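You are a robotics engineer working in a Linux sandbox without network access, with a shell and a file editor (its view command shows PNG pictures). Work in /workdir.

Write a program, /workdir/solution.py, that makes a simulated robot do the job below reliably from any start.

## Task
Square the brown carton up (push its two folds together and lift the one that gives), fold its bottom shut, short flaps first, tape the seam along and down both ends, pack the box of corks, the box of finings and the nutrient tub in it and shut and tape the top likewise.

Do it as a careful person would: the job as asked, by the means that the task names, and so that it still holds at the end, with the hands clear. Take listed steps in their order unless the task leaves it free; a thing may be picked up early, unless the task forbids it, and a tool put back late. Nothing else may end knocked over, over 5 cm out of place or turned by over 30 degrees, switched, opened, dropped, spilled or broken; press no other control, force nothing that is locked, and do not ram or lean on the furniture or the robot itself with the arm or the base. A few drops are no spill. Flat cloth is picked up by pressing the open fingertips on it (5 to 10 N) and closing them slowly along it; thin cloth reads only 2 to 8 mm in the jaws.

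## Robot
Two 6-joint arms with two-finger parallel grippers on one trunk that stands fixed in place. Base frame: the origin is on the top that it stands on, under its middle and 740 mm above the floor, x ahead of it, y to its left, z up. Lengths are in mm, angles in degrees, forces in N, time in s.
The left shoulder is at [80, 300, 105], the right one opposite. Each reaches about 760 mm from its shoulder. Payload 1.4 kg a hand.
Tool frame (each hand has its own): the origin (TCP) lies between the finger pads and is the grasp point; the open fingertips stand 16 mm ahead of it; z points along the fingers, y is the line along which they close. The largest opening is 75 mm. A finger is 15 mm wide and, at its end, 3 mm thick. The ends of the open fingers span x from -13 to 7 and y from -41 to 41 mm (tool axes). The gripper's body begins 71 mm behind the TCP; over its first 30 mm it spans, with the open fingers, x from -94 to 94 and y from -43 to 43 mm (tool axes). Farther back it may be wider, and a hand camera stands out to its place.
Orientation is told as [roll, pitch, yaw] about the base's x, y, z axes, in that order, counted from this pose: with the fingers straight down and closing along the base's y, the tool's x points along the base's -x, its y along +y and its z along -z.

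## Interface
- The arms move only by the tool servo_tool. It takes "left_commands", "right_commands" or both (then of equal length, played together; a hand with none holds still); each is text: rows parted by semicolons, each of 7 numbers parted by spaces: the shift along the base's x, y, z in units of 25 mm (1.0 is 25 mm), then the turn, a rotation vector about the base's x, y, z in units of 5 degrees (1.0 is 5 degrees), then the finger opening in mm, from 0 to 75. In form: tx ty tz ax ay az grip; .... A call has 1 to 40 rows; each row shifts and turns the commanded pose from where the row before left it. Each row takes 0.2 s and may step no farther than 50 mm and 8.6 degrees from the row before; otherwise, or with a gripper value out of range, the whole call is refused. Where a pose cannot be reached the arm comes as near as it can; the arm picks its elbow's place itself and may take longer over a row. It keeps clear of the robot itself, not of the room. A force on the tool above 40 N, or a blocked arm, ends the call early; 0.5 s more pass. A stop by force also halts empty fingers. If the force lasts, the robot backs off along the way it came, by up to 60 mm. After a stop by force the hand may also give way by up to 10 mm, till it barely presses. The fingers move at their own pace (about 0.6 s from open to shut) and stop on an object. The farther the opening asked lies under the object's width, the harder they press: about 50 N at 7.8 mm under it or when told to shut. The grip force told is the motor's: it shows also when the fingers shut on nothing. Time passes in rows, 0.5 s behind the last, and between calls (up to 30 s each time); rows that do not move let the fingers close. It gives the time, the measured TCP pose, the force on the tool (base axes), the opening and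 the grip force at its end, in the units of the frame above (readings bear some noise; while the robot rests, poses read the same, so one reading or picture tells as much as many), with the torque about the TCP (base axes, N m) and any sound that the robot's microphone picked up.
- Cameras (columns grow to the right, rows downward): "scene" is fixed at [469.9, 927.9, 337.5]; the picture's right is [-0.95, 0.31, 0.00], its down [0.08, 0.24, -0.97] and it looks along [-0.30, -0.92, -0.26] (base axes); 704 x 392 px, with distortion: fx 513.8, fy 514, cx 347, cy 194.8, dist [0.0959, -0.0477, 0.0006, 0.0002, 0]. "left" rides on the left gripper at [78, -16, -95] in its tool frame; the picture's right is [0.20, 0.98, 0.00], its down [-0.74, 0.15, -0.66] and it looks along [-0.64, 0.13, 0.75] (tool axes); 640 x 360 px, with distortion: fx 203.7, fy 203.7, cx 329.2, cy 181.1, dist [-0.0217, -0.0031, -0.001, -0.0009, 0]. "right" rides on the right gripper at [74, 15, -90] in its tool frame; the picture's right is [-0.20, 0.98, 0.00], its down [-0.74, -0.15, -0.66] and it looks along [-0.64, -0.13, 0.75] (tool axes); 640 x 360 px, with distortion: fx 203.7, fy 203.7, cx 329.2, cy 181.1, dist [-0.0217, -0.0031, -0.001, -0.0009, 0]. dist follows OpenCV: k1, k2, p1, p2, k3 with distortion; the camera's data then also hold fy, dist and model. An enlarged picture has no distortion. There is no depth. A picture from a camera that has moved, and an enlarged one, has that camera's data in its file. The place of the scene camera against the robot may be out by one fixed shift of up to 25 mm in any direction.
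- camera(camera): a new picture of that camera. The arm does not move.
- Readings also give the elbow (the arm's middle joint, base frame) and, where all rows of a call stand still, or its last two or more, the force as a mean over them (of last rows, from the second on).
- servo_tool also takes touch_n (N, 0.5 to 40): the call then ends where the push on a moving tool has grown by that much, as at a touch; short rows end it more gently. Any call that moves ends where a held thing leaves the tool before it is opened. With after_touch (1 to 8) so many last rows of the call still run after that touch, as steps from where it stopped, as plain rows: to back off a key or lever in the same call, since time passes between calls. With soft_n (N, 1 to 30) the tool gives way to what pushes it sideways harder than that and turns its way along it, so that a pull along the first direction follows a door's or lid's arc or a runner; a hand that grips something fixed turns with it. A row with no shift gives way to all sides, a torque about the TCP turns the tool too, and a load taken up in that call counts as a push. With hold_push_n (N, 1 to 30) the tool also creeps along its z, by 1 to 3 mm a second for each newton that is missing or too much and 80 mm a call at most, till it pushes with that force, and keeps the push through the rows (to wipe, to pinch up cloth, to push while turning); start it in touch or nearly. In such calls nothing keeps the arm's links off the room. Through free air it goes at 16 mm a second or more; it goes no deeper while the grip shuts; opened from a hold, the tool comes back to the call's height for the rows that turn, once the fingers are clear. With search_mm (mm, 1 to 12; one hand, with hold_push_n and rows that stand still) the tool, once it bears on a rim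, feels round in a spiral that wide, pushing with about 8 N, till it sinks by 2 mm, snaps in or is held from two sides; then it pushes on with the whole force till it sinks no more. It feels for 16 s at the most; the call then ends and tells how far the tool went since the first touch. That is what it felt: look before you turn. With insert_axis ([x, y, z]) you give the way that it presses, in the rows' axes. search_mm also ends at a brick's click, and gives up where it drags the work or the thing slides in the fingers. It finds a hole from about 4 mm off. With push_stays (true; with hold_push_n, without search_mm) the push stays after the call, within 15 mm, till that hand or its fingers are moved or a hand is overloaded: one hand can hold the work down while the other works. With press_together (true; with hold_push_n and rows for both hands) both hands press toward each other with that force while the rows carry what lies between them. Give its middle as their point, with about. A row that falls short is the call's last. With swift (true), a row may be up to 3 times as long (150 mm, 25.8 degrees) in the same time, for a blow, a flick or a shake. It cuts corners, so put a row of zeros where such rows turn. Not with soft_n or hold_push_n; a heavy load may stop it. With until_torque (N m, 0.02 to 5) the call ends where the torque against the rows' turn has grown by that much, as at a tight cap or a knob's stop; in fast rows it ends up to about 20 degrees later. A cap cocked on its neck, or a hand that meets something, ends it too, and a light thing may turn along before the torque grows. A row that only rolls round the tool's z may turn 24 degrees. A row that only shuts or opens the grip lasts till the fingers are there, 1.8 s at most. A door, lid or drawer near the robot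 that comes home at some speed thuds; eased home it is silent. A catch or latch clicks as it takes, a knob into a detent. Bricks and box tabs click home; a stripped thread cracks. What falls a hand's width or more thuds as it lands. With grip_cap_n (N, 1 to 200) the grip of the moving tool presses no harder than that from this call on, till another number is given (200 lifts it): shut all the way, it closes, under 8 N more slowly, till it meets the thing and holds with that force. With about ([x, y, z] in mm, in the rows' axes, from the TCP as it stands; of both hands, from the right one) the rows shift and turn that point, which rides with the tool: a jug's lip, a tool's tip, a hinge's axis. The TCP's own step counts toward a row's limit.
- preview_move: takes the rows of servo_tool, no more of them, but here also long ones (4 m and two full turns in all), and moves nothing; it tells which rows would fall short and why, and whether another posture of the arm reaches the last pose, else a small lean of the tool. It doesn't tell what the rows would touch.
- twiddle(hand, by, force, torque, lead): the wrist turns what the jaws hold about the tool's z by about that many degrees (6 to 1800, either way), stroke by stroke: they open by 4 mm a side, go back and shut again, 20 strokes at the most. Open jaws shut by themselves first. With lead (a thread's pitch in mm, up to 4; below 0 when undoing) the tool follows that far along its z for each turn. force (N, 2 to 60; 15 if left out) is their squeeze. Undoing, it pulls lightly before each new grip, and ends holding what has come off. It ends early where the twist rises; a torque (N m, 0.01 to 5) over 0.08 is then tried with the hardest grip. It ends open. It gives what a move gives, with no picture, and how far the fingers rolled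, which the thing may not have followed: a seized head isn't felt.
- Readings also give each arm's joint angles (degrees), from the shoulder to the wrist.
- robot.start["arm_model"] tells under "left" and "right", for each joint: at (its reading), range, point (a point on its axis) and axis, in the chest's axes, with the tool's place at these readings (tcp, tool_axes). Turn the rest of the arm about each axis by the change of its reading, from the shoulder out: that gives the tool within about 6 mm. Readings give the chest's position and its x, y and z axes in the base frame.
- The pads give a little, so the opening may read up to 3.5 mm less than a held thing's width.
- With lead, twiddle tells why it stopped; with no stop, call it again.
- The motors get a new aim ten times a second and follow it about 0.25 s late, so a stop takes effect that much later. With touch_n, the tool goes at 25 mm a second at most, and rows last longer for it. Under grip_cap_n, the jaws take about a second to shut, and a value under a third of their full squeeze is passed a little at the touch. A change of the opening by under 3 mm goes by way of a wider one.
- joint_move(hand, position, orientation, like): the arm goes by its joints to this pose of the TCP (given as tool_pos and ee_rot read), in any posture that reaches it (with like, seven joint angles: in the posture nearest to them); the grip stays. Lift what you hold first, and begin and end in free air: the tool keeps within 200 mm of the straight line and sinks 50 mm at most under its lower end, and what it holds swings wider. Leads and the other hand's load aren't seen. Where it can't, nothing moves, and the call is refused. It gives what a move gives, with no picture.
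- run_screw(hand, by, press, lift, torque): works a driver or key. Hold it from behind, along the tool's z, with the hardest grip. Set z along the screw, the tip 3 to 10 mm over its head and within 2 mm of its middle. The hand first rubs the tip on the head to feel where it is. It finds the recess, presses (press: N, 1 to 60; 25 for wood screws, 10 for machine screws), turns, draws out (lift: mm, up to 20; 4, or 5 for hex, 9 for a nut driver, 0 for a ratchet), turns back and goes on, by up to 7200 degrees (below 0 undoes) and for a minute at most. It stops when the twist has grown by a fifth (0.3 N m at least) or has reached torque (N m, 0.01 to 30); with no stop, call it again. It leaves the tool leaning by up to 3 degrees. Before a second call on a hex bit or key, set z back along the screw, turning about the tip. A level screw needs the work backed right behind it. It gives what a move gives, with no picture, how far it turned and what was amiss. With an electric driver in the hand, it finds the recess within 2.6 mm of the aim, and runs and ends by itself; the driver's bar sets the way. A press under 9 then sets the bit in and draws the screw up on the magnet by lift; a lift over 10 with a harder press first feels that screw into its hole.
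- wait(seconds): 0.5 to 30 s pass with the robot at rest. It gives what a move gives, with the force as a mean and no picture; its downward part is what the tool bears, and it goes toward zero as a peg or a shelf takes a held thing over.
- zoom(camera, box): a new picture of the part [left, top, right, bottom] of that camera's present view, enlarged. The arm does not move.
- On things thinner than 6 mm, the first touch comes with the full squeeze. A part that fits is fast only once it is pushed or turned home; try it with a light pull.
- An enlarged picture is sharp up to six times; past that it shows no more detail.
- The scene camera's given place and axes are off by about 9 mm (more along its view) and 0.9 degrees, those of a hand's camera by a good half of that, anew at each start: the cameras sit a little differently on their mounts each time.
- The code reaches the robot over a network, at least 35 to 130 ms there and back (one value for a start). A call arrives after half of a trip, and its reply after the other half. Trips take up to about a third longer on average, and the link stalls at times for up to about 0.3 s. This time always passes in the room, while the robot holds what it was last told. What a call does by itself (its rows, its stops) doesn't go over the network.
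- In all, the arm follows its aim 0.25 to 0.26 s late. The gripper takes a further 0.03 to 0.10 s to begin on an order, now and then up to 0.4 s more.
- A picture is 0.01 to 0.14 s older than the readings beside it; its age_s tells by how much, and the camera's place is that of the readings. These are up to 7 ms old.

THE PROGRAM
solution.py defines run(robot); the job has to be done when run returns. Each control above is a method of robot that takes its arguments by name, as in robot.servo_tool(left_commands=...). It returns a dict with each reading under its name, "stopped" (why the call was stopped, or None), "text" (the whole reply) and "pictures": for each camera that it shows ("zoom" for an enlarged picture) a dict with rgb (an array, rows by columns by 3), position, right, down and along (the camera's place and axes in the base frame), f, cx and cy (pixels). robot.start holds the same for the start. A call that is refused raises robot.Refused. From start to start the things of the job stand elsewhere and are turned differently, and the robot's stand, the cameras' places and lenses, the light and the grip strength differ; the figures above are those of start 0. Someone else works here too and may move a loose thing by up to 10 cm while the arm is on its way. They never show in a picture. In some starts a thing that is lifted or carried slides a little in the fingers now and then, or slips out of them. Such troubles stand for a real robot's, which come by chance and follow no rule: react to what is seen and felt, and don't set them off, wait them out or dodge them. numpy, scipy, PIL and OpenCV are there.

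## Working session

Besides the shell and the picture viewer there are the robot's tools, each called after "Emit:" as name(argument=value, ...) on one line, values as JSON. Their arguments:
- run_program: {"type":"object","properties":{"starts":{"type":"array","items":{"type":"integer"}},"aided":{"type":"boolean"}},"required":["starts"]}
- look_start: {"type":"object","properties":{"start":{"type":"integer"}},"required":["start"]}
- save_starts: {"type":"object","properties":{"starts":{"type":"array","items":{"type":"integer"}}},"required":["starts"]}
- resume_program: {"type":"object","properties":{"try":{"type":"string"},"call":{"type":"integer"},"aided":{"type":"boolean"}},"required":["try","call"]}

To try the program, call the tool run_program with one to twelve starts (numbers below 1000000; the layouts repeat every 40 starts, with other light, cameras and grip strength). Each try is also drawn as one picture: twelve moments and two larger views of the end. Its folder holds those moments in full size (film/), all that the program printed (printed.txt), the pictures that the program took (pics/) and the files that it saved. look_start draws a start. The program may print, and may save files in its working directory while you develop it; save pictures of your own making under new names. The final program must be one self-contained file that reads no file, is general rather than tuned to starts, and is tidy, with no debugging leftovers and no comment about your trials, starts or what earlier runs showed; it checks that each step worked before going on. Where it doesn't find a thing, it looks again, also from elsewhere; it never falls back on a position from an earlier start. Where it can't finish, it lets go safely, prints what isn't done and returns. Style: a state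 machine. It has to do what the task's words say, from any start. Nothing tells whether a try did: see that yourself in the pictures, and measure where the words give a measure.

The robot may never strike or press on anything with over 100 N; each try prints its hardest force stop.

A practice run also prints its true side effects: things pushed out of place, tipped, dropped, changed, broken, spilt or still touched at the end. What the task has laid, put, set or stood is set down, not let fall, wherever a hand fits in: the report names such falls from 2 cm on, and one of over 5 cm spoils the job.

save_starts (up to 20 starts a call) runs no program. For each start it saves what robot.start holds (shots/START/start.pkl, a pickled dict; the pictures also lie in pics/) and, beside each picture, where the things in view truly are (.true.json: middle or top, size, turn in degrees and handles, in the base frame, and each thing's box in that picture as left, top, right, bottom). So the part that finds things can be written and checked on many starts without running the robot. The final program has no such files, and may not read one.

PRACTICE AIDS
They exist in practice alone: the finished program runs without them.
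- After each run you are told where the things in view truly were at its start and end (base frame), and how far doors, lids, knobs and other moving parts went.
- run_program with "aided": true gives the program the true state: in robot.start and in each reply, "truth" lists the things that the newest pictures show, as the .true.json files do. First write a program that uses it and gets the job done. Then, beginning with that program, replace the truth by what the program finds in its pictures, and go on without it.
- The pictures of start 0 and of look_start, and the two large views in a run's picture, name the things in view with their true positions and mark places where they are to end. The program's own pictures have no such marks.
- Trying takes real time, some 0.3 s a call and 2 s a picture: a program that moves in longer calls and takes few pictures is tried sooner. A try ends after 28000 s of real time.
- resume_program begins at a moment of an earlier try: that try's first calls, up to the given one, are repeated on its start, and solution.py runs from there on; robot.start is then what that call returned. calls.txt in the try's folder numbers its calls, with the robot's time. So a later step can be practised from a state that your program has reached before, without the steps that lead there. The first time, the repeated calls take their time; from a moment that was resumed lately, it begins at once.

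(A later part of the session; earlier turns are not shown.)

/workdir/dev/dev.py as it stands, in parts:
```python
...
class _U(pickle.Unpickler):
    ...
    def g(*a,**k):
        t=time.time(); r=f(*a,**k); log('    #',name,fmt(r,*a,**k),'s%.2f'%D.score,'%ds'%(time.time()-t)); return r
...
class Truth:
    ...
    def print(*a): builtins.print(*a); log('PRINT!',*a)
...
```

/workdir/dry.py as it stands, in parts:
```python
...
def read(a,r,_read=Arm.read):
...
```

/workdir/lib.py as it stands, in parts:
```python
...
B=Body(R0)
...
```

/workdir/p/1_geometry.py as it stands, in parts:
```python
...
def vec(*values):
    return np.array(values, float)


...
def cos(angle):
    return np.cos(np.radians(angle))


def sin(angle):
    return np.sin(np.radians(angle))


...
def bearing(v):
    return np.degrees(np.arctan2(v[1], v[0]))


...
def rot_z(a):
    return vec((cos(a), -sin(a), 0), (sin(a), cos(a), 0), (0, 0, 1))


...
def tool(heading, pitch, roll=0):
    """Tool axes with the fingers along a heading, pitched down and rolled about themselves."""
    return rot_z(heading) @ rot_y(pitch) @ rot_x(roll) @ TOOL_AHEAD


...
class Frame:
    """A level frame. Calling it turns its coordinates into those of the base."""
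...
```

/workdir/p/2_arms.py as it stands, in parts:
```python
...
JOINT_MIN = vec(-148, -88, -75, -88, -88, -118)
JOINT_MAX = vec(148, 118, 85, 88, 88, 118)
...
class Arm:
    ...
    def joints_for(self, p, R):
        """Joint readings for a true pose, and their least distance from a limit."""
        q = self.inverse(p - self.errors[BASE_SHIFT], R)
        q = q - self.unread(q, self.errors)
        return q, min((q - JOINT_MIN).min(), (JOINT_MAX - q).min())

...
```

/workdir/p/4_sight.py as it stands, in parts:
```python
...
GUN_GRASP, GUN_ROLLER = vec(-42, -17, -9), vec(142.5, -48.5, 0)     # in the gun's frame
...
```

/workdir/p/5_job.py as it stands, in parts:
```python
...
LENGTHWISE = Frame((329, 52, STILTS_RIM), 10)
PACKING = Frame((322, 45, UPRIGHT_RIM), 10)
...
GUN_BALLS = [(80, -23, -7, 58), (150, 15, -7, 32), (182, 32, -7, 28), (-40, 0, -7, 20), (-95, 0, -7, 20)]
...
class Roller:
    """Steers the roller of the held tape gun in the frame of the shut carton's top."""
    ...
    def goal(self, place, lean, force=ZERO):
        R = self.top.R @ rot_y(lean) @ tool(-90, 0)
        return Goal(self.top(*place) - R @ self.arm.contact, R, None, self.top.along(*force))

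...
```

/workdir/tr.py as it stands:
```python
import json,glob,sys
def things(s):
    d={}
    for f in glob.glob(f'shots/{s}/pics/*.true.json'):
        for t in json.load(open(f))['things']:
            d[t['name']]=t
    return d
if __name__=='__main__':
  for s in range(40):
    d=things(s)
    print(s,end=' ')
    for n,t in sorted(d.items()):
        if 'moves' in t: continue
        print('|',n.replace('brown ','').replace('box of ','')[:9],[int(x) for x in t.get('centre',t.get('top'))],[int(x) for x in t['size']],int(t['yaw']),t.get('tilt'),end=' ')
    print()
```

Emit:
run_program(starts=[1001,1002,1003,1005,1013,1015], aided=true)

```text
start 1001: the program did not end by itself; ended at 196 s after 109 calls; force stops 0; side effects: none; picture: runs/059_start1001/film.png
truly, at the start (base frame, mm): brown carton middle [297.0, 96.0, 14.0], turned 96.0 degrees; box of corks middle [273.0, -126.0, 37.0], turned 155.0 degrees; brown carton inside top [341.0, 101.0, 91.0], turned 96.0 degrees; box of finings middle [447.0, -68.0, 40.0], turned 170.0 degrees; nutrient tub middle [385.0, -186.0, 44.0], turned -158.0 degrees; brown carton back bottom flap middle [370.0, 254.0, 23.0], turned to 0.0 degrees (shut 90.0, open 0.0); brown carton right bottom flap middle [362.0, 289.0, 16.0], turned to -0.0 degrees (shut 90.0, open 0.0); brown carton right wall middle [278.0, 280.0, 16.0], turned to 2.0 degrees (shut 90.0, open 0.0); brown carton back wall middle [281.0, 245.0, 23.0], turned to 178.0 degrees (shut 90.0, open 0.0); packing board middle [303.0, 201.0, 6.0], turned 90.0 degrees; brown carton front bottom flap middle [385.0, 105.0, 14.0], turned to 0.0 degrees (shut 90.0, open 0.0); brown carton back top flap middle [193.0, 236.0,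 23.0], turned to 0.0 degrees (shut 90.0, open 0.0); brown carton left bottom flap middle [385.0, 70.0, 20.0], turned to 0.0 degrees (shut 90.0, open 0.0); red tape gun middle [300.0, 514.0, 41.0], turned -175.0 degrees; brown carton left wall middle [301.0, 61.0, 20.0], turned to 2.0 degrees (shut 90.0, open 0.0); brown carton left top flap middle [216.0, 52.0, 20.0], turned to 0.0 degrees (shut 90.0, open 0.0)
truly, at the end (base frame, mm): brown carton middle [297.0, 96.0, 14.0], turned 96.0 degrees; box of corks middle [236.0, -320.0, 25.0], turned -179.0 degrees; brown carton inside top [341.0, 101.0, 91.0], turned 96.0 degrees; box of finings middle [447.0, -68.0, 40.0], turned 170.0 degrees; nutrient tub middle [385.0, -186.0, 44.0], turned -158.0 degrees; red tape gun middle [300.0, 514.0, 41.0], turned -175.0 degrees; brown carton right wall middle [278.0, 280.0, 16.0], turned to 2.0 degrees (shut 90.0, open 0.0); brown carton right bottom flap middle [362.0, 289.0, 16.0], turned to -0.0 degrees (shut 90.0, open 0.0); brown carton back wall middle [281.0, 245.0, 23.0], turned to 178.0 degrees (shut 90.0, open 0.0); brown carton back bottom flap middle [370.0, 254.0, 23.0], turned to 0.0 degrees (shut 90.0, open 0.0); brown carton back top flap middle [193.0, 236.0, 23.0], turned to 0.0 degrees (shut 90.0, open 0.0); packing board middle [303.0, 201.0, 6.0], turned 90.0 degrees; brown carton left top flap middle [216.0, 52.0, 20.0], turned to 0.0 degrees (shut 90.0, open 0.0); brown carton left wall middle [301.0, 61.0, 20.0], turned to 2.0 degrees (shut 90.0, open 0.0); brown carton front top flap middle [209.0, 87.0, 14.0], turned to 0.0 degrees (shut 90.0, open 0.0); brown carton left bottom flap middle [385.0, 70.0, 20.0], turned to 0.0 degrees (shut 90.0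, open 0.0)
truly, parts that move: brown carton back bottom flap turns from 90 (shut) to 0 (open) degrees: 0 at the start, 0 to 0 on the way, 0 at the end; brown carton right bottom flap turns from 90 (shut) to 0 (open) degrees: -0 at the start, -0 to -0 on the way, -0 at the end; brown carton right wall turns from 90 (shut) to 0 (open) degrees: 2 at the start, 2 to 2 on the way, 2 at the end; brown carton back wall turns from 90 (shut) to 0 (open) degrees: 178 at the start, 178 to 178 on the way, 178 at the end; brown carton front bottom flap turns from 90 (shut) to 0 (open) degrees: 0 at the start, 0 to 0 on the way, 0 at the end; brown carton back top flap turns from 90 (shut) to 0 (open) degrees: 0 at the start, 0 to 0 on the way, 0 at the end; brown carton left bottom flap turns from 90 (shut) to 0 (open) degrees: 0 at the start, 0 to 0 on the way, 0 at the end; brown carton left wall turns from 90 (shut) to 0 (open) degrees: 2 at the start, 2 to 2 on the way, 2 at the end

start 1002: the program did not end by itself; ended at 247 s after 121 calls; force stops 0; side effects: parcel finings is still touched; picture: runs/059_start1002/film.png
truly, at the start (base frame, mm): brown carton middle [355.0, 173.0, 14.0], turned 89.0 degrees; box of corks middle [189.0, -103.0, 37.0], turned -40.0 degrees; brown carton inside top [400.0, 173.0, 91.0], turned 89.0 degrees; box of finings middle [342.0, -148.0, 40.0], turned -92.0 degrees; nutrient tub middle [310.0, -45.0, 44.0], turned 88.0 degrees; brown carton back wall middle [356.0, 323.0, 23.0], turned to 178.0 degrees (shut 90.0, open 0.0); brown carton back bottom flap middle [445.0, 322.0, 23.0], turned to 0.0 degrees (shut 90.0, open 0.0); brown carton right bottom flap middle [442.0, 357.0, 16.0], turned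 to -0.0 degrees (shut 90.0, open 0.0); brown carton right wall middle [357.0, 358.0, 16.0], turned to 2.0 degrees (shut 90.0, open 0.0); packing board middle [336.0, 248.0, 6.0], turned 89.0 degrees; brown carton back top flap middle [267.0, 324.0, 23.0], turned to 0.0 degrees (shut 90.0, open 0.0); brown carton front bottom flap middle [444.0, 172.0, 14.0], turned to 0.0 degrees (shut 90.0, open 0.0); brown carton right top flap middle [272.0, 359.0, 16.0], turned to -0.0 degrees (shut 90.0, open 0.0); brown carton left bottom flap middle [440.0, 137.0, 20.0], turned to 0.0 degrees (shut 90.0, open 0.0); brown carton left wall middle [355.0, 138.0, 20.0], turned to 2.0 degrees (shut 90.0, open 0.0); brown carton front top flap middle [266.0, 174.0, 14.0], turned to 0.0 degrees (shut 90.0, open 0.0)
truly, at the end (base frame, mm): box of corks middle [226.0, -324.0, 25.0], turned 178.0 degrees; brown carton inside top [400.0, 173.0, 91.0], turned 89.0 degrees; box of finings middle [334.0, -321.0, 28.0], turned 180.0 degrees; nutrient tub middle [310.0, -45.0, 44.0], turned 88.0 degrees; red tape gun middle [335.0, 561.0, 41.0], turned -176.0 degrees; brown carton right top flap middle [272.0, 359.0, 16.0], turned to -0.0 degrees (shut 90.0, open 0.0); brown carton right wall middle [357.0, 358.0, 16.0], turned to 2.0 degrees (shut 90.0, open 0.0); brown carton back top flap middle [267.0, 324.0, 23.0], turned to 0.0 degrees (shut 90.0, open 0.0); brown carton back wall middle [356.0, 323.0, 23.0], turned to 178.0 degrees (shut 90.0, open 0.0); brown carton right bottom flap middle [442.0, 357.0, 16.0], turned to -0.0 degrees (shut 90.0, open 0.0); brown carton back bottom flap middle [445.0, 322.0, 23.0], turned to 0.0 degrees (shut 90.0, open 0.0); packing board middle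 [336.0, 248.0, 6.0], turned 89.0 degrees; brown carton front top flap middle [266.0, 174.0, 14.0], turned to 0.0 degrees (shut 90.0, open 0.0); brown carton left top flap middle [270.0, 139.0, 20.0], turned to 0.0 degrees (shut 90.0, open 0.0); brown carton front bottom flap middle [444.0, 172.0, 14.0], turned to 0.0 degrees (shut 90.0, open 0.0); brown carton left wall middle [355.0, 138.0, 20.0], turned to 2.0 degrees (shut 90.0, open 0.0)
truly, parts that move: brown carton back wall turns from 90 (shut) to 0 (open) degrees: 178 at the start, 178 to 178 on the way, 178 at the end; brown carton back bottom flap turns from 90 (shut) to 0 (open) degrees: 0 at the start, 0 to 0 on the way, 0 at the end; brown carton right bottom flap turns from 90 (shut) to 0 (open) degrees: -0 at the start, -0 to -0 on the way, -0 at the end; brown carton right wall turns from 90 (shut) to 0 (open) degrees: 2 at the start, 2 to 2 on the way, 2 at the end; brown carton back top flap turns from 90 (shut) to 0 (open) degrees: 0 at the start, 0 to 0 on the way, 0 at the end; brown carton front bottom flap turns from 90 (shut) to 0 (open) degrees: 0 at the start, 0 to 0 on the way, 0 at the end; brown carton right top flap turns from 90 (shut) to 0 (open) degrees: -0 at the start, -0 to -0 on the way, -0 at the end; brown carton left bottom flap turns from 90 (shut) to 0 (open) degrees: 0 at the start, 0 to 0 on the way, 0 at the end

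start 1003: the program did not end by itself; ended at 165 s after 105 calls; force stops 0; side effects: parcel corks is still touched; picture: runs/059_start1003/film.png
truly, at the start (base frame, mm): brown carton middle [282.0, -45.0, 14.0], turned 93.0 degrees; box of corks middle [243.0, -228.0, 37.0], turned 163.0 degrees; brown carton inside top [327.0, -43.0, 91.0], turned 93.0 degrees; box of finings middle [372.0, -369.0, 40.0], turned 73.0 degrees; nutrient tub middle [288.0, -348.0, 44.0], turned 116.0 degrees; red tape gun middle [321.0, 313.0, 41.0], turned -174.0 degrees; brown carton right bottom flap middle [358.0, 144.0, 16.0], turned to -0.0 degrees (shut 90.0, open 0.0); brown carton back bottom flap middle [363.0, 109.0, 23.0], turned to 0.0 degrees (shut 90.0, open 0.0); brown carton right wall middle [273.0, 140.0, 16.0], turned to 2.0 degrees (shut 90.0, open 0.0); brown carton back wall middle [275.0, 105.0, 23.0], turned to 178.0 degrees (shut 90.0, open 0.0); brown carton left bottom flap middle [369.0, -76.0, 20.0], turned to 0.0 degrees (shut 90.0, open 0.0); brown carton left wall middle [284.0, -80.0, 20.0], turned to 2.0 degrees (shut 90.0, open 0.0); brown carton front bottom flap middle [371.0, -41.0, 14.0], turned to 0.0 degrees (shut 90.0, open 0.0); brown carton back top flap middle [186.0, 101.0, 23.0], turned to 0.0 degrees (shut 90.0, open 0.0); brown carton left top flap middle [199.0, -84.0, 20.0], turned to 0.0 degrees (shut 90.0, open 0.0); packing board middle [328.0, 0.0, 6.0], turned 91.0 degrees
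truly, at the end (base frame, mm): brown carton middle [282.0, -45.0, 14.0], turned 93.0 degrees; box of corks middle [243.0, -226.0, 37.0], turned 163.0 degrees; brown carton inside top [327.0, -43.0, 91.0], turned 93.0 degrees; box of finings middle [372.0, -369.0, 40.0], turned 73.0 degrees; nutrient tub middle [288.0, -348.0, 44.0], turned 116.0 degrees; brown carton left top flap middle [199.0, -84.0, 20.0], turned to 0.0 degrees (shut 90.0, open 0.0); brown carton left wall middle [284.0, -80.0, 20.0], turned to 2.0 degrees (shut 90.0, open 0.0); brown carton front top flap middle [193.0, -49.0, 14.0], turned to 0.0 degrees (shut 90.0, open 0.0); brown carton left bottom flap middle [369.0, -76.0, 20.0], turned to 0.0 degrees (shut 90.0, open 0.0); brown carton front bottom flap middle [371.0, -41.0, 14.0], turned to 0.0 degrees (shut 90.0, open 0.0); packing board middle [328.0, 0.0, 6.0], turned 91.0 degrees; red tape gun middle [321.0, 313.0, 41.0], turned -174.0 degrees; pink straining cloth middle [399.0, 729.0, 13.0], its own corners [[316.0, 848.0, 1.0], [301.0, 629.0, 2.0], [470.0, 603.0, 2.0], [475.0, 837.0, 1.0]], 37% lying open; brown carton back top flap middle [186.0, 101.0, 23.0], turned to 0.0 degrees (shut 90.0, open 0.0); brown carton back wall middle [275.0, 105.0, 23.0], turned to 178.0 degrees (shut 90.0, open 0.0); brown carton back bottom flap middle [363.0, 109.0, 23.0], turned to 0.0 degrees (shut 90.0, open 0.0)
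truly, parts that move: brown carton right bottom flap turns from 90 (shut) to 0 (open) degrees: -0 at the start, -0 to -0 on the way, -0 at the end; brown carton back bottom flap turns from 90 (shut) to 0 (open) degrees: 0 at the start, 0 to 0 on the way, 0 at the end; brown carton right wall turns from 90 (shut) to 0 (open) degrees: 2 at the start, 2 to 2 on the way, 2 at the end; brown carton back wall turns from 90 (shut) to 0 (open) degrees: 178 at the start, 178 to 178 on the way, 178 at the end; brown carton left bottom flap turns from 90 (shut) to 0 (open) degrees: 0 at the start, 0 to 0 on the way, 0 at the end; brown carton left wall turns from 90 (shut) to 0 (open) degrees: 2 at the start, 2 to 2 on the way, 2 at the end; brown carton front bottom flap turns from 90 (shut) to 0 (open) degrees: 0 at the start, 0 to 0 on the way, 0 at the end; brown carton back top flap turns from 90 (shut) to 0 (open) degrees: 0 at the start, 0 to 0 on the way, 0 at the end

start 1005: the program did not end by itself; ended at 193 s after 108 calls; force stops 0; side effects: parcel corks is still touched; picture: runs/059_start1005/film.png
truly, at the start (base frame, mm): brown carton middle [342.0, 143.0, 14.0], turned 89.0 degrees; box of corks middle [136.0, -65.0, 33.0], turned 75.0 degrees; brown carton inside top [387.0, 143.0, 91.0], turned 89.0 degrees; box of finings middle [345.0, -98.0, 40.0], turned -74.0 degrees; nutrient tub middle [465.0, -60.0, 44.0], turned 5.0 degrees; brown carton back bottom flap middle [433.0, 292.0, 23.0], turned to 0.0 degrees (shut 90.0, open 0.0); brown carton back wall middle [344.0, 293.0, 23.0], turned to 178.0 degrees (shut 90.0, open 0.0); brown carton right bottom flap middle [430.0, 327.0, 16.0], turned to -0.0 degrees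 (shut 90.0, open 0.0); brown carton right wall middle [345.0, 328.0, 16.0], turned to 2.0 degrees (shut 90.0, open 0.0); packing board middle [323.0, 219.0, 6.0], turned 89.0 degrees; brown carton back top flap middle [255.0, 294.0, 23.0], turned to 0.0 degrees (shut 90.0, open 0.0); brown carton right top flap middle [260.0, 329.0, 16.0], turned to -0.0 degrees (shut 90.0, open 0.0); brown carton front bottom flap middle [431.0, 142.0, 14.0], turned to 0.0 degrees (shut 90.0, open 0.0); brown carton left bottom flap middle [427.0, 107.0, 20.0], turned to 0.0 degrees (shut 90.0, open 0.0); brown carton left wall middle [342.0, 108.0, 20.0], turned to 2.0 degrees (shut 90.0, open 0.0); brown carton left top flap middle [257.0, 109.0, 20.0], turned to 0.0 degrees (shut 90.0, open 0.0)
truly, at the end (base frame, mm): brown carton middle [342.0, 143.0, 14.0], turned 89.0 degrees; box of corks middle [227.0, -321.0, 111.0], turned 1.0 degrees; brown carton inside top [387.0, 143.0, 91.0], turned 89.0 degrees; box of finings middle [345.0, -98.0, 40.0], turned -74.0 degrees; nutrient tub middle [465.0, -60.0, 44.0], turned 5.0 degrees; red tape gun middle [324.0, 531.0, 41.0], turned -176.0 degrees; brown carton right top flap middle [260.0, 329.0, 16.0], turned to -0.0 degrees (shut 90.0, open 0.0); brown carton right wall middle [345.0, 328.0, 16.0], turned to 2.0 degrees (shut 90.0, open 0.0); brown carton back top flap middle [255.0, 294.0, 23.0], turned to 0.0 degrees (shut 90.0, open 0.0); brown carton back wall middle [344.0, 293.0, 23.0], turned to 178.0 degrees (shut 90.0, open 0.0); brown carton right bottom flap middle [430.0, 327.0, 16.0], turned to -0.0 degrees (shut 90.0, open 0.0); brown carton back bottom flap middle [433.0, 292.0, 23.0], turned to 0.0 degrees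 (shut 90.0, open 0.0); packing board middle [323.0, 219.0, 6.0], turned 89.0 degrees; brown carton front top flap middle [253.0, 144.0, 14.0], turned to 0.0 degrees (shut 90.0, open 0.0); brown carton front bottom flap middle [431.0, 142.0, 14.0], turned to 0.0 degrees (shut 90.0, open 0.0); brown carton left top flap middle [257.0, 109.0, 20.0], turned to 0.0 degrees (shut 90.0, open 0.0)
truly, parts that move: brown carton back bottom flap turns from 90 (shut) to 0 (open) degrees: 0 at the start, 0 to 0 on the way, 0 at the end; brown carton back wall turns from 90 (shut) to 0 (open) degrees: 178 at the start, 178 to 178 on the way, 178 at the end; brown carton right bottom flap turns from 90 (shut) to 0 (open) degrees: -0 at the start, -0 to -0 on the way, -0 at the end; brown carton right wall turns from 90 (shut) to 0 (open) degrees: 2 at the start, 2 to 2 on the way, 2 at the end; brown carton back top flap turns from 90 (shut) to 0 (open) degrees: 0 at the start, 0 to 0 on the way, 0 at the end; brown carton right top flap turns from 90 (shut) to 0 (open) degrees: -0 at the start, -0 to -0 on the way, -0 at the end; brown carton front bottom flap turns from 90 (shut) to 0 (open) degrees: 0 at the start, 0 to 0 on the way, 0 at the end; brown carton left bottom flap turns from 90 (shut) to 0 (open) degrees: 0 at the start, 0 to 0 on the way, 0 at the end

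start 1013: the program did not end by itself; ended at 168 s after 104 calls; force stops 0; side effects: none; picture: runs/059_start1013/film.png
truly, at the start (base frame, mm): brown carton middle [299.0, 114.0, 14.0], turned 103.0 degrees; box of corks middle [253.0, -170.0, 37.0], turned 36.0 degrees; brown carton inside top [342.0, 124.0, 91.0], turned 103.0 degrees; box of finings middle [369.0, -122.0, 40.0], turned -115.0 degrees; nutrient tub middle [204.0, -75.0, 44.0], turned 177.0 degrees; brown carton back bottom flap middle [353.0, 280.0, 23.0], turned to 0.0 degrees (shut 90.0, open 0.0); packing board middle [339.0, 206.0, 6.0], turned 90.0 degrees; brown carton back wall middle [266.0, 260.0, 23.0], turned to 178.0 degrees (shut 90.0, open 0.0); brown carton front bottom flap middle [385.0, 133.0, 14.0], turned to 0.0 degrees (shut 90.0, open 0.0); brown carton left bottom flap middle [389.0, 98.0, 20.0], turned to 0.0 degrees (shut 90.0, open 0.0); brown carton back top flap middle [180.0, 241.0, 23.0], turned to 0.0 degrees (shut 90.0, open 0.0); red tape gun middle [333.0, 519.0, 41.0], turned -175.0 degrees; brown carton left wall middle [306.0, 80.0, 20.0], turned to 2.0 degrees (shut 90.0, open 0.0); brown carton front top flap middle [212.0, 95.0, 14.0], turned to 0.0 degrees (shut 90.0, open 0.0); brown carton left top flap middle [223.0, 61.0, 20.0], turned to 0.0 degrees (shut 90.0, open 0.0)
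truly, at the end (base frame, mm): brown carton middle [299.0, 114.0, 14.0], turned 103.0 degrees; box of corks middle [253.0, -170.0, 37.0], turned 36.0 degrees; brown carton inside top [342.0, 124.0, 91.0], turned 103.0 degrees; box of finings middle [369.0, -122.0, 40.0], turned -115.0 degrees; nutrient tub middle [204.0, -75.0, 44.0], turned 177.0 degrees; red tape gun middle [333.0, 519.0, 41.0], turned -175.0 degrees; brown carton left top flap middle [223.0, 61.0, 20.0], turned to 0.0 degrees (shut 90.0, open 0.0); brown carton left wall middle [306.0, 80.0, 20.0], turned to 2.0 degrees (shut 90.0, open 0.0); brown carton front top flap middle [212.0, 95.0, 14.0], turned to 0.0 degrees (shut 90.0, open 0.0); brown carton right bottom flap middle [342.0, 313.0, 16.0], turned to -0.0 degrees (shut 90.0, open 0.0); brown carton back bottom flap middle [353.0, 280.0, 23.0], turned to 0.0 degrees (shut 90.0, open 0.0); brown carton left bottom flap middle [389.0, 98.0, 20.0], turned to 0.0 degrees (shut 90.0, open 0.0); brown carton back wall middle [266.0, 260.0, 23.0], turned to 178.0 degrees (shut 90.0, open 0.0); brown carton right top flap middle [176.0, 276.0, 16.0], turned to -0.0 degrees (shut 90.0, open 0.0); brown carton front bottom flap middle [385.0, 133.0, 14.0], turned to 0.0 degrees (shut 90.0, open 0.0); brown carton back top flap middle [180.0, 241.0, 23.0], turned to 0.0 degrees (shut 90.0, open 0.0)
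truly, parts that move: brown carton back bottom flap turns from 90 (shut) to 0 (open) degrees: 0 at the start, 0 to 0 on the way, 0 at the end; brown carton back wall turns from 90 (shut) to 0 (open) degrees: 178 at the start, 178 to 178 on the way, 178 at the end; brown carton front bottom flap turns from 90 (shut) to 0 (open) degrees: 0 at the start, 0 to 0 on the way, 0 at the end; brown carton left bottom flap turns from 90 (shut) to 0 (open) degrees: 0 at the start, 0 to 0 on the way, 0 at the end; brown carton back top flap turns from 90 (shut) to 0 (open) degrees: 0 at the start, 0 to 0 on the way, 0 at the end; brown carton left wall turns from 90 (shut) to 0 (open) degrees: 2 at the start, 2 to 2 on the way, 2 at the end; brown carton front top flap turns from 90 (shut) to 0 (open) degrees: 0 at the start, 0 to 0 on the way, 0 at the end; brown carton left top flap turns from 90 (shut) to 0 (open) degrees: 0 at the start, 0 to 0 on the way, 0 at the end

start 1015: the program did not end by itself; ended at 181 s after 104 calls; force stops 0; side effects: none; picture: runs/059_start1015/film.png
truly, at the start (base frame, mm): brown carton middle [354.0, 86.0, 14.0], turned 89.0 degrees; box of corks middle [177.0, -31.0, 37.0], turned 95.0 degrees; brown carton inside top [399.0, 85.0, 91.0], turned 89.0 degrees; box of finings middle [291.0, -190.0, 40.0], turned -125.0 degrees; nutrient tub middle [183.0, -118.0, 44.0], turned -93.0 degrees; brown carton right bottom flap middle [441.0, 270.0, 16.0], turned to -0.0 degrees (shut 90.0, open 0.0); brown carton back wall middle [355.0, 236.0, 23.0], turned to 178.0 degrees (shut 90.0, open 0.0); brown carton back bottom flap middle [444.0, 235.0, 23.0], turned to 0.0 degrees (shut 90.0, open 0.0);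 brown carton back top flap middle [266.0, 236.0, 23.0], turned to 0.0 degrees (shut 90.0, open 0.0); packing board middle [335.0, 161.0, 6.0], turned 89.0 degrees; red tape gun middle [334.0, 474.0, 41.0], turned -176.0 degrees; brown carton front bottom flap middle [443.0, 85.0, 14.0], turned to 0.0 degrees (shut 90.0, open 0.0); brown carton left wall middle [354.0, 51.0, 20.0], turned to 2.0 degrees (shut 90.0, open 0.0); brown carton left bottom flap middle [439.0, 50.0, 20.0], turned to 0.0 degrees (shut 90.0, open 0.0); brown carton left top flap middle [269.0, 51.0, 20.0], turned to 0.0 degrees (shut 90.0, open 0.0)
truly, at the end (base frame, mm): brown carton middle [354.0, 86.0, 14.0], turned 89.0 degrees; box of corks middle [177.0, -31.0, 37.0], turned 95.0 degrees; brown carton inside top [399.0, 85.0, 91.0], turned 89.0 degrees; box of finings middle [291.0, -190.0, 40.0], turned -125.0 degrees; nutrient tub middle [183.0, -118.0, 44.0], turned -93.0 degrees; brown carton left top flap middle [269.0, 51.0, 20.0], turned to 0.0 degrees (shut 90.0, open 0.0); brown carton front top flap middle [265.0, 86.0, 14.0], turned to 0.0 degrees (shut 90.0, open 0.0); red tape gun middle [334.0, 474.0, 41.0], turned -176.0 degrees; brown carton left wall middle [354.0, 51.0, 20.0], turned to 2.0 degrees (shut 90.0, open 0.0); packing board middle [335.0, 161.0, 6.0], turned 89.0 degrees; brown carton left bottom flap middle [439.0, 50.0, 20.0], turned to 0.0 degrees (shut 90.0, open 0.0); brown carton back top flap middle [266.0, 236.0, 23.0], turned to 0.0 degrees (shut 90.0, open 0.0); brown carton front bottom flap middle [443.0, 85.0, 14.0], turned to 0.0 degrees (shut 90.0, open 0.0); brown carton right wall middle [356.0, 271.0, 16.0], turned to 2.0 degrees (shut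 90.0, open 0.0); brown carton back wall middle [355.0, 236.0, 23.0], turned to 178.0 degrees (shut 90.0, open 0.0); brown carton right bottom flap middle [441.0, 270.0, 16.0], turned to -0.0 degrees (shut 90.0, open 0.0)
truly, parts that move: brown carton right bottom flap turns from 90 (shut) to 0 (open) degrees: -0 at the start, -0 to -0 on the way, -0 at the end; brown carton back wall turns from 90 (shut) to 0 (open) degrees: 178 at the start, 178 to 178 on the way, 178 at the end; brown carton back bottom flap turns from 90 (shut) to 0 (open) degrees: 0 at the start, 0 to 0 on the way, 0 at the end; brown carton back top flap turns from 90 (shut) to 0 (open) degrees: 0 at the start, 0 to 0 on the way, 0 at the end; brown carton front bottom flap turns from 90 (shut) to 0 (open) degrees: 0 at the start, 0 to 0 on the way, 0 at the end; brown carton left wall turns from 90 (shut) to 0 (open) degrees: 2 at the start, 2 to 2 on the way, 2 at the end; brown carton left bottom flap turns from 90 (shut) to 0 (open) degrees: 0 at the start, 0 to 0 on the way, 0 at the end; brown carton left top flap turns from 90 (shut) to 0 (open) degrees: 0 at the start, 0 to 0 on the way, 0 at the end
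```

```bash
cd /workdir && cat runs/059_start1015/printed.txt | tail -5; ls runs/059_start1015; tail -12 runs/059_start1015/log.txt | cut -c1-150; tail -3 runs/059_start1015/calls.txt | cut -c1-150; tail -3 runs/059_start1002/calls.txt | cut -c1-150
```

```text
calls.txt
film
film.png
log.txt
pics
printed.txt
solution.py
  91 roam:1256 R(290 -172 286) e(2 -2 -1) r(-1 -1 0) w75.1 | lw=2 C(354 86 14) y0  
  94 roam:1256 R(353 -62 195) e(-1 0 -2) r(-1 0 0) w75.1 | lw=2 C(354 86 14) y0  
  97 roam:1256 R(316 -230 254) e(0 2 -2) r(0 0 1) w75.1 | lw=2 C(354 86 14) y0  
    # find_flat (355 86 12) y-1.0 o2 f(0 0 0 0) s0.41 24s
    # find_item box of corks (179 -32 37) y94 t1 s0.64 3s
    # find_item box of finings (294 -190 39) y55 t0 s0.66 3s
    # find_item nutrient tub (186 -119 45) y0 t1 s0.69 3s
    # find_gun (334 474 41) y185.6 s0.56 4s
== 99 make_room t=135 real 166
  100 pick:1391 R(176 -31 114) e(-3 1 -1) r(0 0 -1) w75.1 | lw=2 C(354 86 14) y0  
  103 pick:1397 R(174 -31 76) e(-4 -1 -1) r(0 1 0) w69.9 | lw=2 C(354 86 14) y0  
  104 settle:396 R(180 -29 77) e(2 1 0) r(0 0 0) w69.9 | lw=2 C(354 86 14) y0  
102 163.9 s camera
103 165.3 s servo_tool
104 181.0 s servo_tool
119 239.2 s servo_tool
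120 244.3 s servo_tool
121 247.3 s servo_tool
```

```bash
cd /workdir && export OMP_NUM_THREADS=1 && free -g | head -2; wc -l /tmp/dry.txt; grep -v "job is done" /tmp/dry.txt | sed 's/tape_seam:[0-9]* *NEAR![0-9-]*;\? \?//g; s/[a-z_]*:[0-9]* *OWN!. [12][0-9];\? \?//g; s/   */ /g' | cut -c1-260
```

```text
               total        used        free      shared  buff/cache   available
Mem:               3           0           3           0           0           3
32 /tmp/dry.txt
1 calls 362 check_gun set_aside:1448 OWN!r 9; set_aside:1449 OWN!r 9; drag:1553 NEAR!-39; drag:1553 NEAR!0; hold_shut:1753 OWN!l 2; inspect:1244 OWN!l -1; 
0 calls 362 check_gun set_aside:1448 OWN!r 9; set_aside:1449 OWN!r 9; square_up:1577 OWN!l 1; square_up:1579 OWN!l 1; square_up:1583 OWN!l 3; square_up:1583 OWN!l 5; square_up:1583 OWN!l 5; square_up:1583 OWN!l 5; square_up:1583 OWN!l 5; square_up:1583 OWN!l 5
2 calls 362 check_gun set_aside:1448 OWN!r 9; set_aside:1449 OWN!r 9; inspect:1244 OWN!l -9; 
3 calls 356 check_gun square_up:1579 HIT!l tape gun -17; square_up:1583 HIT!l tape gun -19; square_up:1583 HIT!l tape gun -19; square_up:1583 HIT!l tape gun -17; square_up:1583 HIT!l tape gun -15; square_up:1583 HIT!l tape gun -10; square_up:1583 HIT!l tape gu
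4 calls 361 check_gun pick:1399 OWN!r 9; pick:1402 OWN!r 9; inspect:1244 OWN!l -4; 
5 calls 361 check_gun set_aside:1448 OWN!r 9; set_aside:1449 OWN!r 9; inspect:1244 OWN!l -4; 
6 calls 363 check_gun set_aside:1448 OWN!r 9; set_aside:1449 OWN!r 9; drag:1553 NEAR!-39; drag:1553 NEAR!-44; tape_far_end:1814 IK!l j3 -1; tape_far_end:1815 IK!l j3 -1; tape_far_end:1815 IK!l j3 -1; tape_far_end:1815 IK!l j3 -1; tape_far_end:1815 IK!l j3 -1; 
7 calls 373 check_gun set_aside:1448 OWN!r 9; set_aside:1449 OWN!r 9; drag:1555 OWN!l 6; square_up:1577 OWN!l 7; square_up:1579 OWN!l 7; square_up:1583 OWN!l 9; tape_far_end:1815 IK!l j3 -1; tape_far_end:1816 IK!l j3 -1; fold_top_shorts:1671 HIT!r 4 -7; fold_t
8 calls 360 check_gun set_aside:1448 OWN!r 9; set_aside:1449 OWN!r 9; inspect:1244 OWN!l -3; 
9 calls 360 check_gun set_aside:1448 OWN!r 9; set_aside:1449 OWN!r 9; inspect:1244 OWN!l -13; 
10 calls 362 check_gun set_aside:1448 OWN!r 9; set_aside:1449 OWN!r 9; square_up:1579 HIT!l tape gun -1; square_up:1583 HIT!l tape gun 1; inspect:1244 OWN!l -9; 
11 calls 374 check_gun set_aside:1448 OWN!r 5; set_aside:1449 OWN!r 5; square_up:1577 OWN!l 0; square_up:1579 OWN!l 0; square_up:1583 OWN!l 2; square_up:1583 OWN!l 4; square_up:1583 OWN!l 4; square_up:1583 OWN!l 4; square_up:1583 OWN!l 4; square_up:1583 OWN!l 
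12 calls 361 check_gun set_aside:1448 OWN!r 9; set_aside:1449 OWN!r 9; drag:1553 NEAR!-12; drag:1553 NEAR!-6; inspect:1244 OWN!l -5; 
13 calls 362 check_gun set_aside:1448 OWN!r 9; set_aside:1449 OWN!r 9; drag:1553 NEAR!-51; drag:1553 NEAR!-23; square_up:1577 OWN!l 4; square_up:1579 OWN!l 4; square_up:1583 OWN!l 6; square_up:1583 OWN!l 8; square_up:1583 OWN!l 8; square_up:1583 OWN!l 8; squar
14 calls 371 check_gun set_aside:1448 OWN!r 9; set_aside:1449 OWN!r 9; tape_far_end:1814 IK!l j3 0; tape_far_end:1815 IK!l j3 -1; tape_far_end:1816 IK!l j3 -1; 
15 calls 364 check_gun set_aside:1448 OWN!r 9; set_aside:1449 OWN!r 9; tape_far_end:1814 IK!l j3 -1; tape_far_end:1815 IK!l j3 -1; tape_far_end:1815 IK!l j3 -1; tape_far_end:1815 IK!l j3 -1; tape_far_end:1815 IK!l j3 -1; tape_far_end:1816 IK!l j3 -1; tape_far_
```

```bash
cd /workdir && grep -h -B3 -A3 "drag:1553.*NEAR" /tmp/dry13/log.txt /tmp/dry1/log.txt | sed 's/e(0 0 0) r(0 0 0)//g' | cut -c1-170 | head -24; grep -h "find_carton\|square_up.*HIT\|^==" /tmp/dry3/log.txt | head -5;  grep -n -A42 "def drag" runs/057_start42/solution.py | cut -d- -f2- | head -48
```

```text
  64 inspect:1244 L(342 183 203)  w75.0 |   
  65 inspect:1244 R(327 -127 260)  w75.0 |   
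== 65 drag t=0 real 2
  66 drag:1553 R(276 49 74)  w2.0 |    NEAR!-51
  67 drag:1553 L(296 338 74)  w2.0 |    NEAR!-23
  68 drag:1555 L(296 338 24)  w2.0 F(0 0 -6) f(1 0 0) R(276 49 24)  w2.0 F(0 0 -6) f(0 0 0) |   
  69 drag:1557 L(307 186 24)  w2.0 F(0 -2 -6) f(1 0 0) R(328 -104 24)  w2.0 F(1 -2 -6) f(0 0 0) |   
  70 drag:1559 L(307 186 24)  w2.0 F(0 -2 -6) f(1 0 0) R(328 -104 24)  w2.0 F(1 -2 -6) f(0 0 0) |   
--
  64 inspect:1244 L(350 176 221)  w75.0 |   
  65 inspect:1244 R(328 -128 258)  w75.0 |   
== 65 drag t=0 real 2
  66 drag:1553 R(268 37 74)  w2.0 |    NEAR!-39
  67 drag:1553 L(318 323 74)  w2.0 |    NEAR!0
  68 drag:1555 L(318 323 24)  w2.0 F(0 0 -6) f(1 0 0) R(268 37 24)  w2.0 F(0 0 -6) f(0 1 0) |   
  69 drag:1557 L(292 184 24)  w2.0 F(0 -2 -6) f(1 0 0) R(342 -102 24)  w2.0 F(1 -2 -6) f(0 1 0) |   
  70 drag:1559 L(292 184 24)  w2.0 F(0 -2 -6) f(1 0 0) R(342 -102 24)  w2.0 F(1 -2 -6) f(0 1 0) |   
== 0 survey t=0 real 0
== 33 make_room t=0 real 0
== 42 make_room t=0 real 0
== 42 shift_gun t=0 real 0
== 55 make_room t=0 real 1
972:    def drag(self):
        """Slides the flat carton toward its place under a fingertip of each hand."""
        body, start = self.body, self.carton
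        turn = np.clip(wrap(SQUARING.yaw - start.yaw), -50, 50)
        middle, end = Frame(start(0, WIDTH / 2, 0), start.yaw), SQUARING(0, WIDTH / 2, 0)
        across = rot_z(-start.yaw - turn / 2) @ (0, 1, 0)
        spot = across * min(145, 95 / max(abs(across[0]), .1))

        def place(share, side):
            return middle.toward(Frame(end, start.yaw + turn), share)(*spot * side)

        def hands(share, height=0, press=0, pull=0, extra=(ZERO, ZERO)):
            return [arm.leaning(place(share, arm.side) + more + (9 + height) * UP, tool(-25 * arm.side, 85),
                                FINGERTIP, 0,
                                pull * unit(place(share + .01, arm.side) - place(share, arm.side)) - press * UP)
                    for arm, more in zip(body.arms, extra)]

        for arm, goal in zip(body.arms, hands(0, 50)):
            body.move(arm, goal)
        self.confirm(*body.arms)
        body.go_both([hands(0), hands(0, 0, 6)], step=15)
        grips = [arm.where() - place(0, arm.side) for arm in body.arms]
        body.go_both([hands(share, 0, 6, 2.5) for share in (.1, .25, .5, .75, 1)], step=14, hold=1)
        lags = [(place(1, arm.side) + grip - arm.where()) * (1, 1, 0) for arm, grip in zip(body.arms, grips)]
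        body.go(*hands(1, 0, 6, 2.5, np.clip(lags, -25, 25)), step=8, hold=1)
        rests = [(arm.where() - place(1, arm.side)) * (1, 1, 0) for arm in body.arms]
        body.go_both([hands(1, height, extra=rests) for height in (0, 15, 70)], step=14)
        self.note_lying(Frame(Frame(end, start.yaw + turn)(0, -WIDTH / 2, 0), start.yaw + turn), 0)
        return self.check_lying

    def square_up(self):
        """Pushes the folds together, lifts the one that gives, and bends it past square."""
        body, carton = self.body, self.carton
        stop = tool(min(carton.yaw + 90, 102), 31, 90)

        def pusher(y, z, pitch, force=0):
            return tip(carton(0, y, z), tool(carton.yaw - 90, pitch), 60, carton.along(0, -force, 0))

        def hands(angle, force, pitch=58):
            return (pusher(121 + WIDTH * cos(angle) + 2 * sin(angle), 142 * sin(angle) - 4, pitch, force),
                    tip(carton(0, -116, 0), stop, 0, carton.along(0, .9 * force, -3)))

        body.move(self.right, tip(carton(0, -130, 50), stop, 0))
```

```bash
cd /workdir && export OMP_NUM_THREADS=1 && cat > t.py <<'E'
exec(open('/workdir/lib.py').read())
from tr import things
print(sorted((int(things(str(s)).get('packing board',{'centre':[0,-13]})['centre'][1]+313),s) for s in range(40))[:14])
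a=B.left; R=tool(180,90).T; a.contact=R@(GUN_ROLLER-GUN_GRASP); a.held=GUN_BALLS
def reach(g):
    q,m=a.joints_for(g.p,g.R); w=g.p-g.R@(44,0,166.3)-a.shoulder; M=rot_z(-bearing(w))@g.R; pt=np.arctan2(-M[2,2],M[0,2])
    return 516.2-np.hypot(np.hypot(*w[:2])-20-74*np.cos(pt),w[2]+74*np.sin(pt)),q
for F in (LENGTHWISE,PACKING):
  for d in ((0,0,0),(20,0,0),(-20,0,0),(0,20,0),(0,-20,0),(0,0,7),(0,0,-7)):
    r=Roller(B,Frame(F.origin+(d[0],d[1],3),F.yaw+d[2])); o=[]
    for p,l in (((-144,0,-56),20),((-122,0,11),20),((131,0,1),56),((122,0,-62),36),((153,0,-50),36)):
        x,q=reach(r.goal(vec(*p),l)); M=np.minimum(q-JOINT_MIN,JOINT_MAX-q); o.append('%3d j%d:%d'%(x,M.argmin()+1,M.min()))
    print(d,' | '.join(o))
E
python3 t.py; grep -h "IK!" /tmp/dry15/log.txt | head -3 | cut -c1-130
```

```text
[(300, 36), (313, 3), (348, 27), (363, 11), (372, 37), (443, 33), (448, 10), (453, 7), (464, 16), (472, 32), (474, 15), (475, 14), (478, 4), (483, 25)]
(0, 0, 0) 244 j5:44 | 175 j5:40 |   7 j5:12 |  74 j5:14 |  42 j5:13
(20, 0, 0) 238 j5:41 | 170 j5:37 | -10 j3:-1 |  57 j5:14 |  25 j5:13
(-20, 0, 0) 249 j3:43 | 180 j5:43 |  25 j5:12 |  91 j5:14 |  59 j5:13
(0, 20, 0) 247 j5:39 | 178 j5:34 |   8 j5:10 |  76 j5:12 |  44 j5:11
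(0, -20, 0) 239 j3:46 | 172 j5:44 |   5 j5:14 |  72 j5:16 |  40 j5:15
(0, 0, 7) 245 j3:45 | 177 j5:52 |  32 j5:16 |  97 j5:18 |  66 j5:17
(0, 0, -7) 241 j5:31 | 172 j5:27 | -16 j3:-1 |  52 j5:10 |  20 j5:9
(0, 0, 0) 313 j3:27 | 246 j5:42 |  44 j5:13 | 113 j5:15 |  81 j5:14
(20, 0, 0) 306 j3:29 | 239 j5:39 |  25 j5:12 |  95 j5:15 |  63 j5:14
(-20, 0, 0) 319 j3:26 | 251 j3:43 |  62 j5:13 | 131 j5:15 |  99 j5:14
(0, 20, 0) 318 j3:26 | 250 j5:37 |  45 j5:10 | 115 j5:12 |  83 j5:12
(0, -20, 0) 307 j3:29 | 241 j3:46 |  42 j5:15 | 110 j5:17 |  79 j5:16
(0, 0, 7) 313 j3:27 | 248 j3:44 |  71 j5:16 | 138 j5:19 | 107 j5:18
(0, 0, -7) 310 j3:28 | 242 j5:30 |  18 j5:9 |  89 j5:11 |  57 j5:10
  184 tape_far_end:1814 L(454 67 201) e(-4 0 -2) r(0 0 0) w22.0 |    IK!l j3 -1
  185 tape_far_end:1815 L(461 68 190) e(-9 1 -5) r(0 0 0) w22.0 |    IK!l j3 -1
  186 tape_far_end:1815 L(461 68 189) e(-14 1 -7) r(0 0 0) w22.0 |    IK!l j3 -1
```

```bash
cd /workdir && for r in runs/057_*; do echo $(basename $r) $(grep -h "erect " $r/log.txt | awk '{printf "(%s %s %s) ", $2,$3,$5}' | cut -c1-230); done; grep -n "^LENGTHWISE\|^PACKING\|^CROSS\|^SQUARING" runs/057_start42/solution.py;  grep -v "job is done" /tmp/dry.txt | tail -n +17| sed 's/tape_seam:[0-9]* *NEAR![0-9-]*;\? \?//g; s/[a-z_]*:[0-9]* *OWN!. [0-9]\+;\? \?//g; s/   */ /g' | python3 -c "
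import sys
for l in sys.stdin: a=l.split(' ',4); print(a[0],a[3].strip(),'; '.join(dict((x.split(':')[0].strip()+x.split('!')[0][-4:],x.strip()) for x in (a[4] if len(a)>4 else '').split(';') if x.strip()).values())[:220])"
```

```text
057_start125 (323 -8 -74.9) (330 -8 -73.6) (324 53 10.0) (324 56 10.1) (329 52 13.1) (311 47 11.2) (311 47 11.2) (310 56 12.7) (308 56 12.8)
057_start172
057_start214
057_start256 (323 -6 -74.9) (324 -6 -75.0) (319 53 9.9) (319 55 10.0) (326 56 11.6) (309 46 11.3) (309 46 11.3) (311 44 10.2)
057_start307 (322 -7 -74.6) (324 -8 -75.1) (319 54 9.6) (319 56 9.8) (326 56 11.5) (308 45 14.4) (308 45 14.4) (306 50 16.7) (306 50 17.0)
057_start356 (323 -6 -74.6) (326 -9 -74.5) (320 54 9.9) (320 56 10.1) (333 56 12.4) (312 45 10.2) (312 46 10.5) (312 54 12.2) (312 53 12.5)
057_start42
057_start84 (322 -8 -75.1) (327 -8 -74.1) (319 50 9.1) (319 52 9.5) (325 53 11.2) (312 48 11.0) (312 48 10.9) (312 58 11.6) (311 58 11.6)
678:SQUARING = Frame((335, -28, BOARD_TOP), 24)
679:CROSSWISE = Frame((325, -8, STILTS_RIM), -75)
680:LENGTHWISE = Frame((326, 52, STILTS_RIM), 10)
681:PACKING = Frame((320, 45, UPRIGHT_RIM), 10)
16 check_gun drag:1553 NEAR!0; stand_up:1606 IK!l j5 1; tape_far_end:1814 IK!l j3 -1; tape_far_end:1815 IK!l j3 -1; tape_far_end:1816 IK!l j3 -1; tape_far_end:1817 IK!l j3 -1; tape_far_end:1819 IK!l j3 -1; inspect:1244 OWN!l -1
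17 check_gun fold_top_shorts:1671 HIT!r 4 1; inspect:1244 OWN!l -13
19 check_gun inspect:1244 OWN!l -5
18 check_gun 
20 check_gun drag:1553 NEAR!-25; tape_far_end:1814 IK!l j3 -1; tape_far_end:1815 IK!l j3 -1; tape_far_end:1816 IK!l j3 -1; tape_far_end:1817 IK!l j3 -1; tape_far_end:1819 IK!l j3 -1; inspect:1244 OWN!l -6
21 check_gun tape_far_end:1814 IK!l j3 -1; tape_far_end:1815 IK!l j3 -1; tape_far_end:1816 IK!l j3 -1; tape_far_end:1817 IK!l j3 -1; tape_far_end:1819 IK!l j3 -1
22 check_gun tape_far_end:1814 IK!l j3 -1; tape_far_end:1815 IK!l j3 -1; tape_far_end:1816 IK!l j3 -1; tape_far_end:1817 IK!l j3 -1; tape_far_end:1819 IK!l j3 -1; inspect:1244 OWN!l -12
23 check_gun drag:1553 NEAR!-9; inspect:1244 OWN!l -2
24 check_gun tape_far_end:1815 IK!l j3 -1; inspect:1244 OWN!l -8
25 check_gun drag:1553 NEAR!2; inspect:1244 OWN!l -10
26 check_gun drag:1553 NEAR!-1; inspect:1244 OWN!l -7
27 check_gun 
28 check_gun 
29 check_gun inspect:1244 OWN!l -17
30 check_gun inspect:1244 OWN!l -3
31 check_gun inspect:1244 OWN!l -14
32 check_gun tape_far_end:1814 IK!l j3 -1; tape_far_end:1815 IK!l j3 -1; tape_far_end:1816 IK!l j3 -1
33 check_gun square_up:1583 HIT!l tape gun 1; tape_far_end:1814 IK!l j3 -1; tape_far_end:1815 IK!l j3 -1; tape_far_end:1816 IK!l j3 -1; tape_far_end:1817 IK!l j3 -1; tape_far_end:1819 IK!l j3 -1; inspect:1244 OWN!l -11
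34 check_gun drag:1553 NEAR!3; tape_far_end:1814 IK!l j3 -1; tape_far_end:1815 IK!l j3 -1; tape_far_end:1816 IK!l j3 -1; tape_far_end:1817 IK!l j3 -1; tape_far_end:1819 IK!l j3 -1; inspect:1244 OWN!l -11
35 check_gun inspect:1244 OWN!l -2
```

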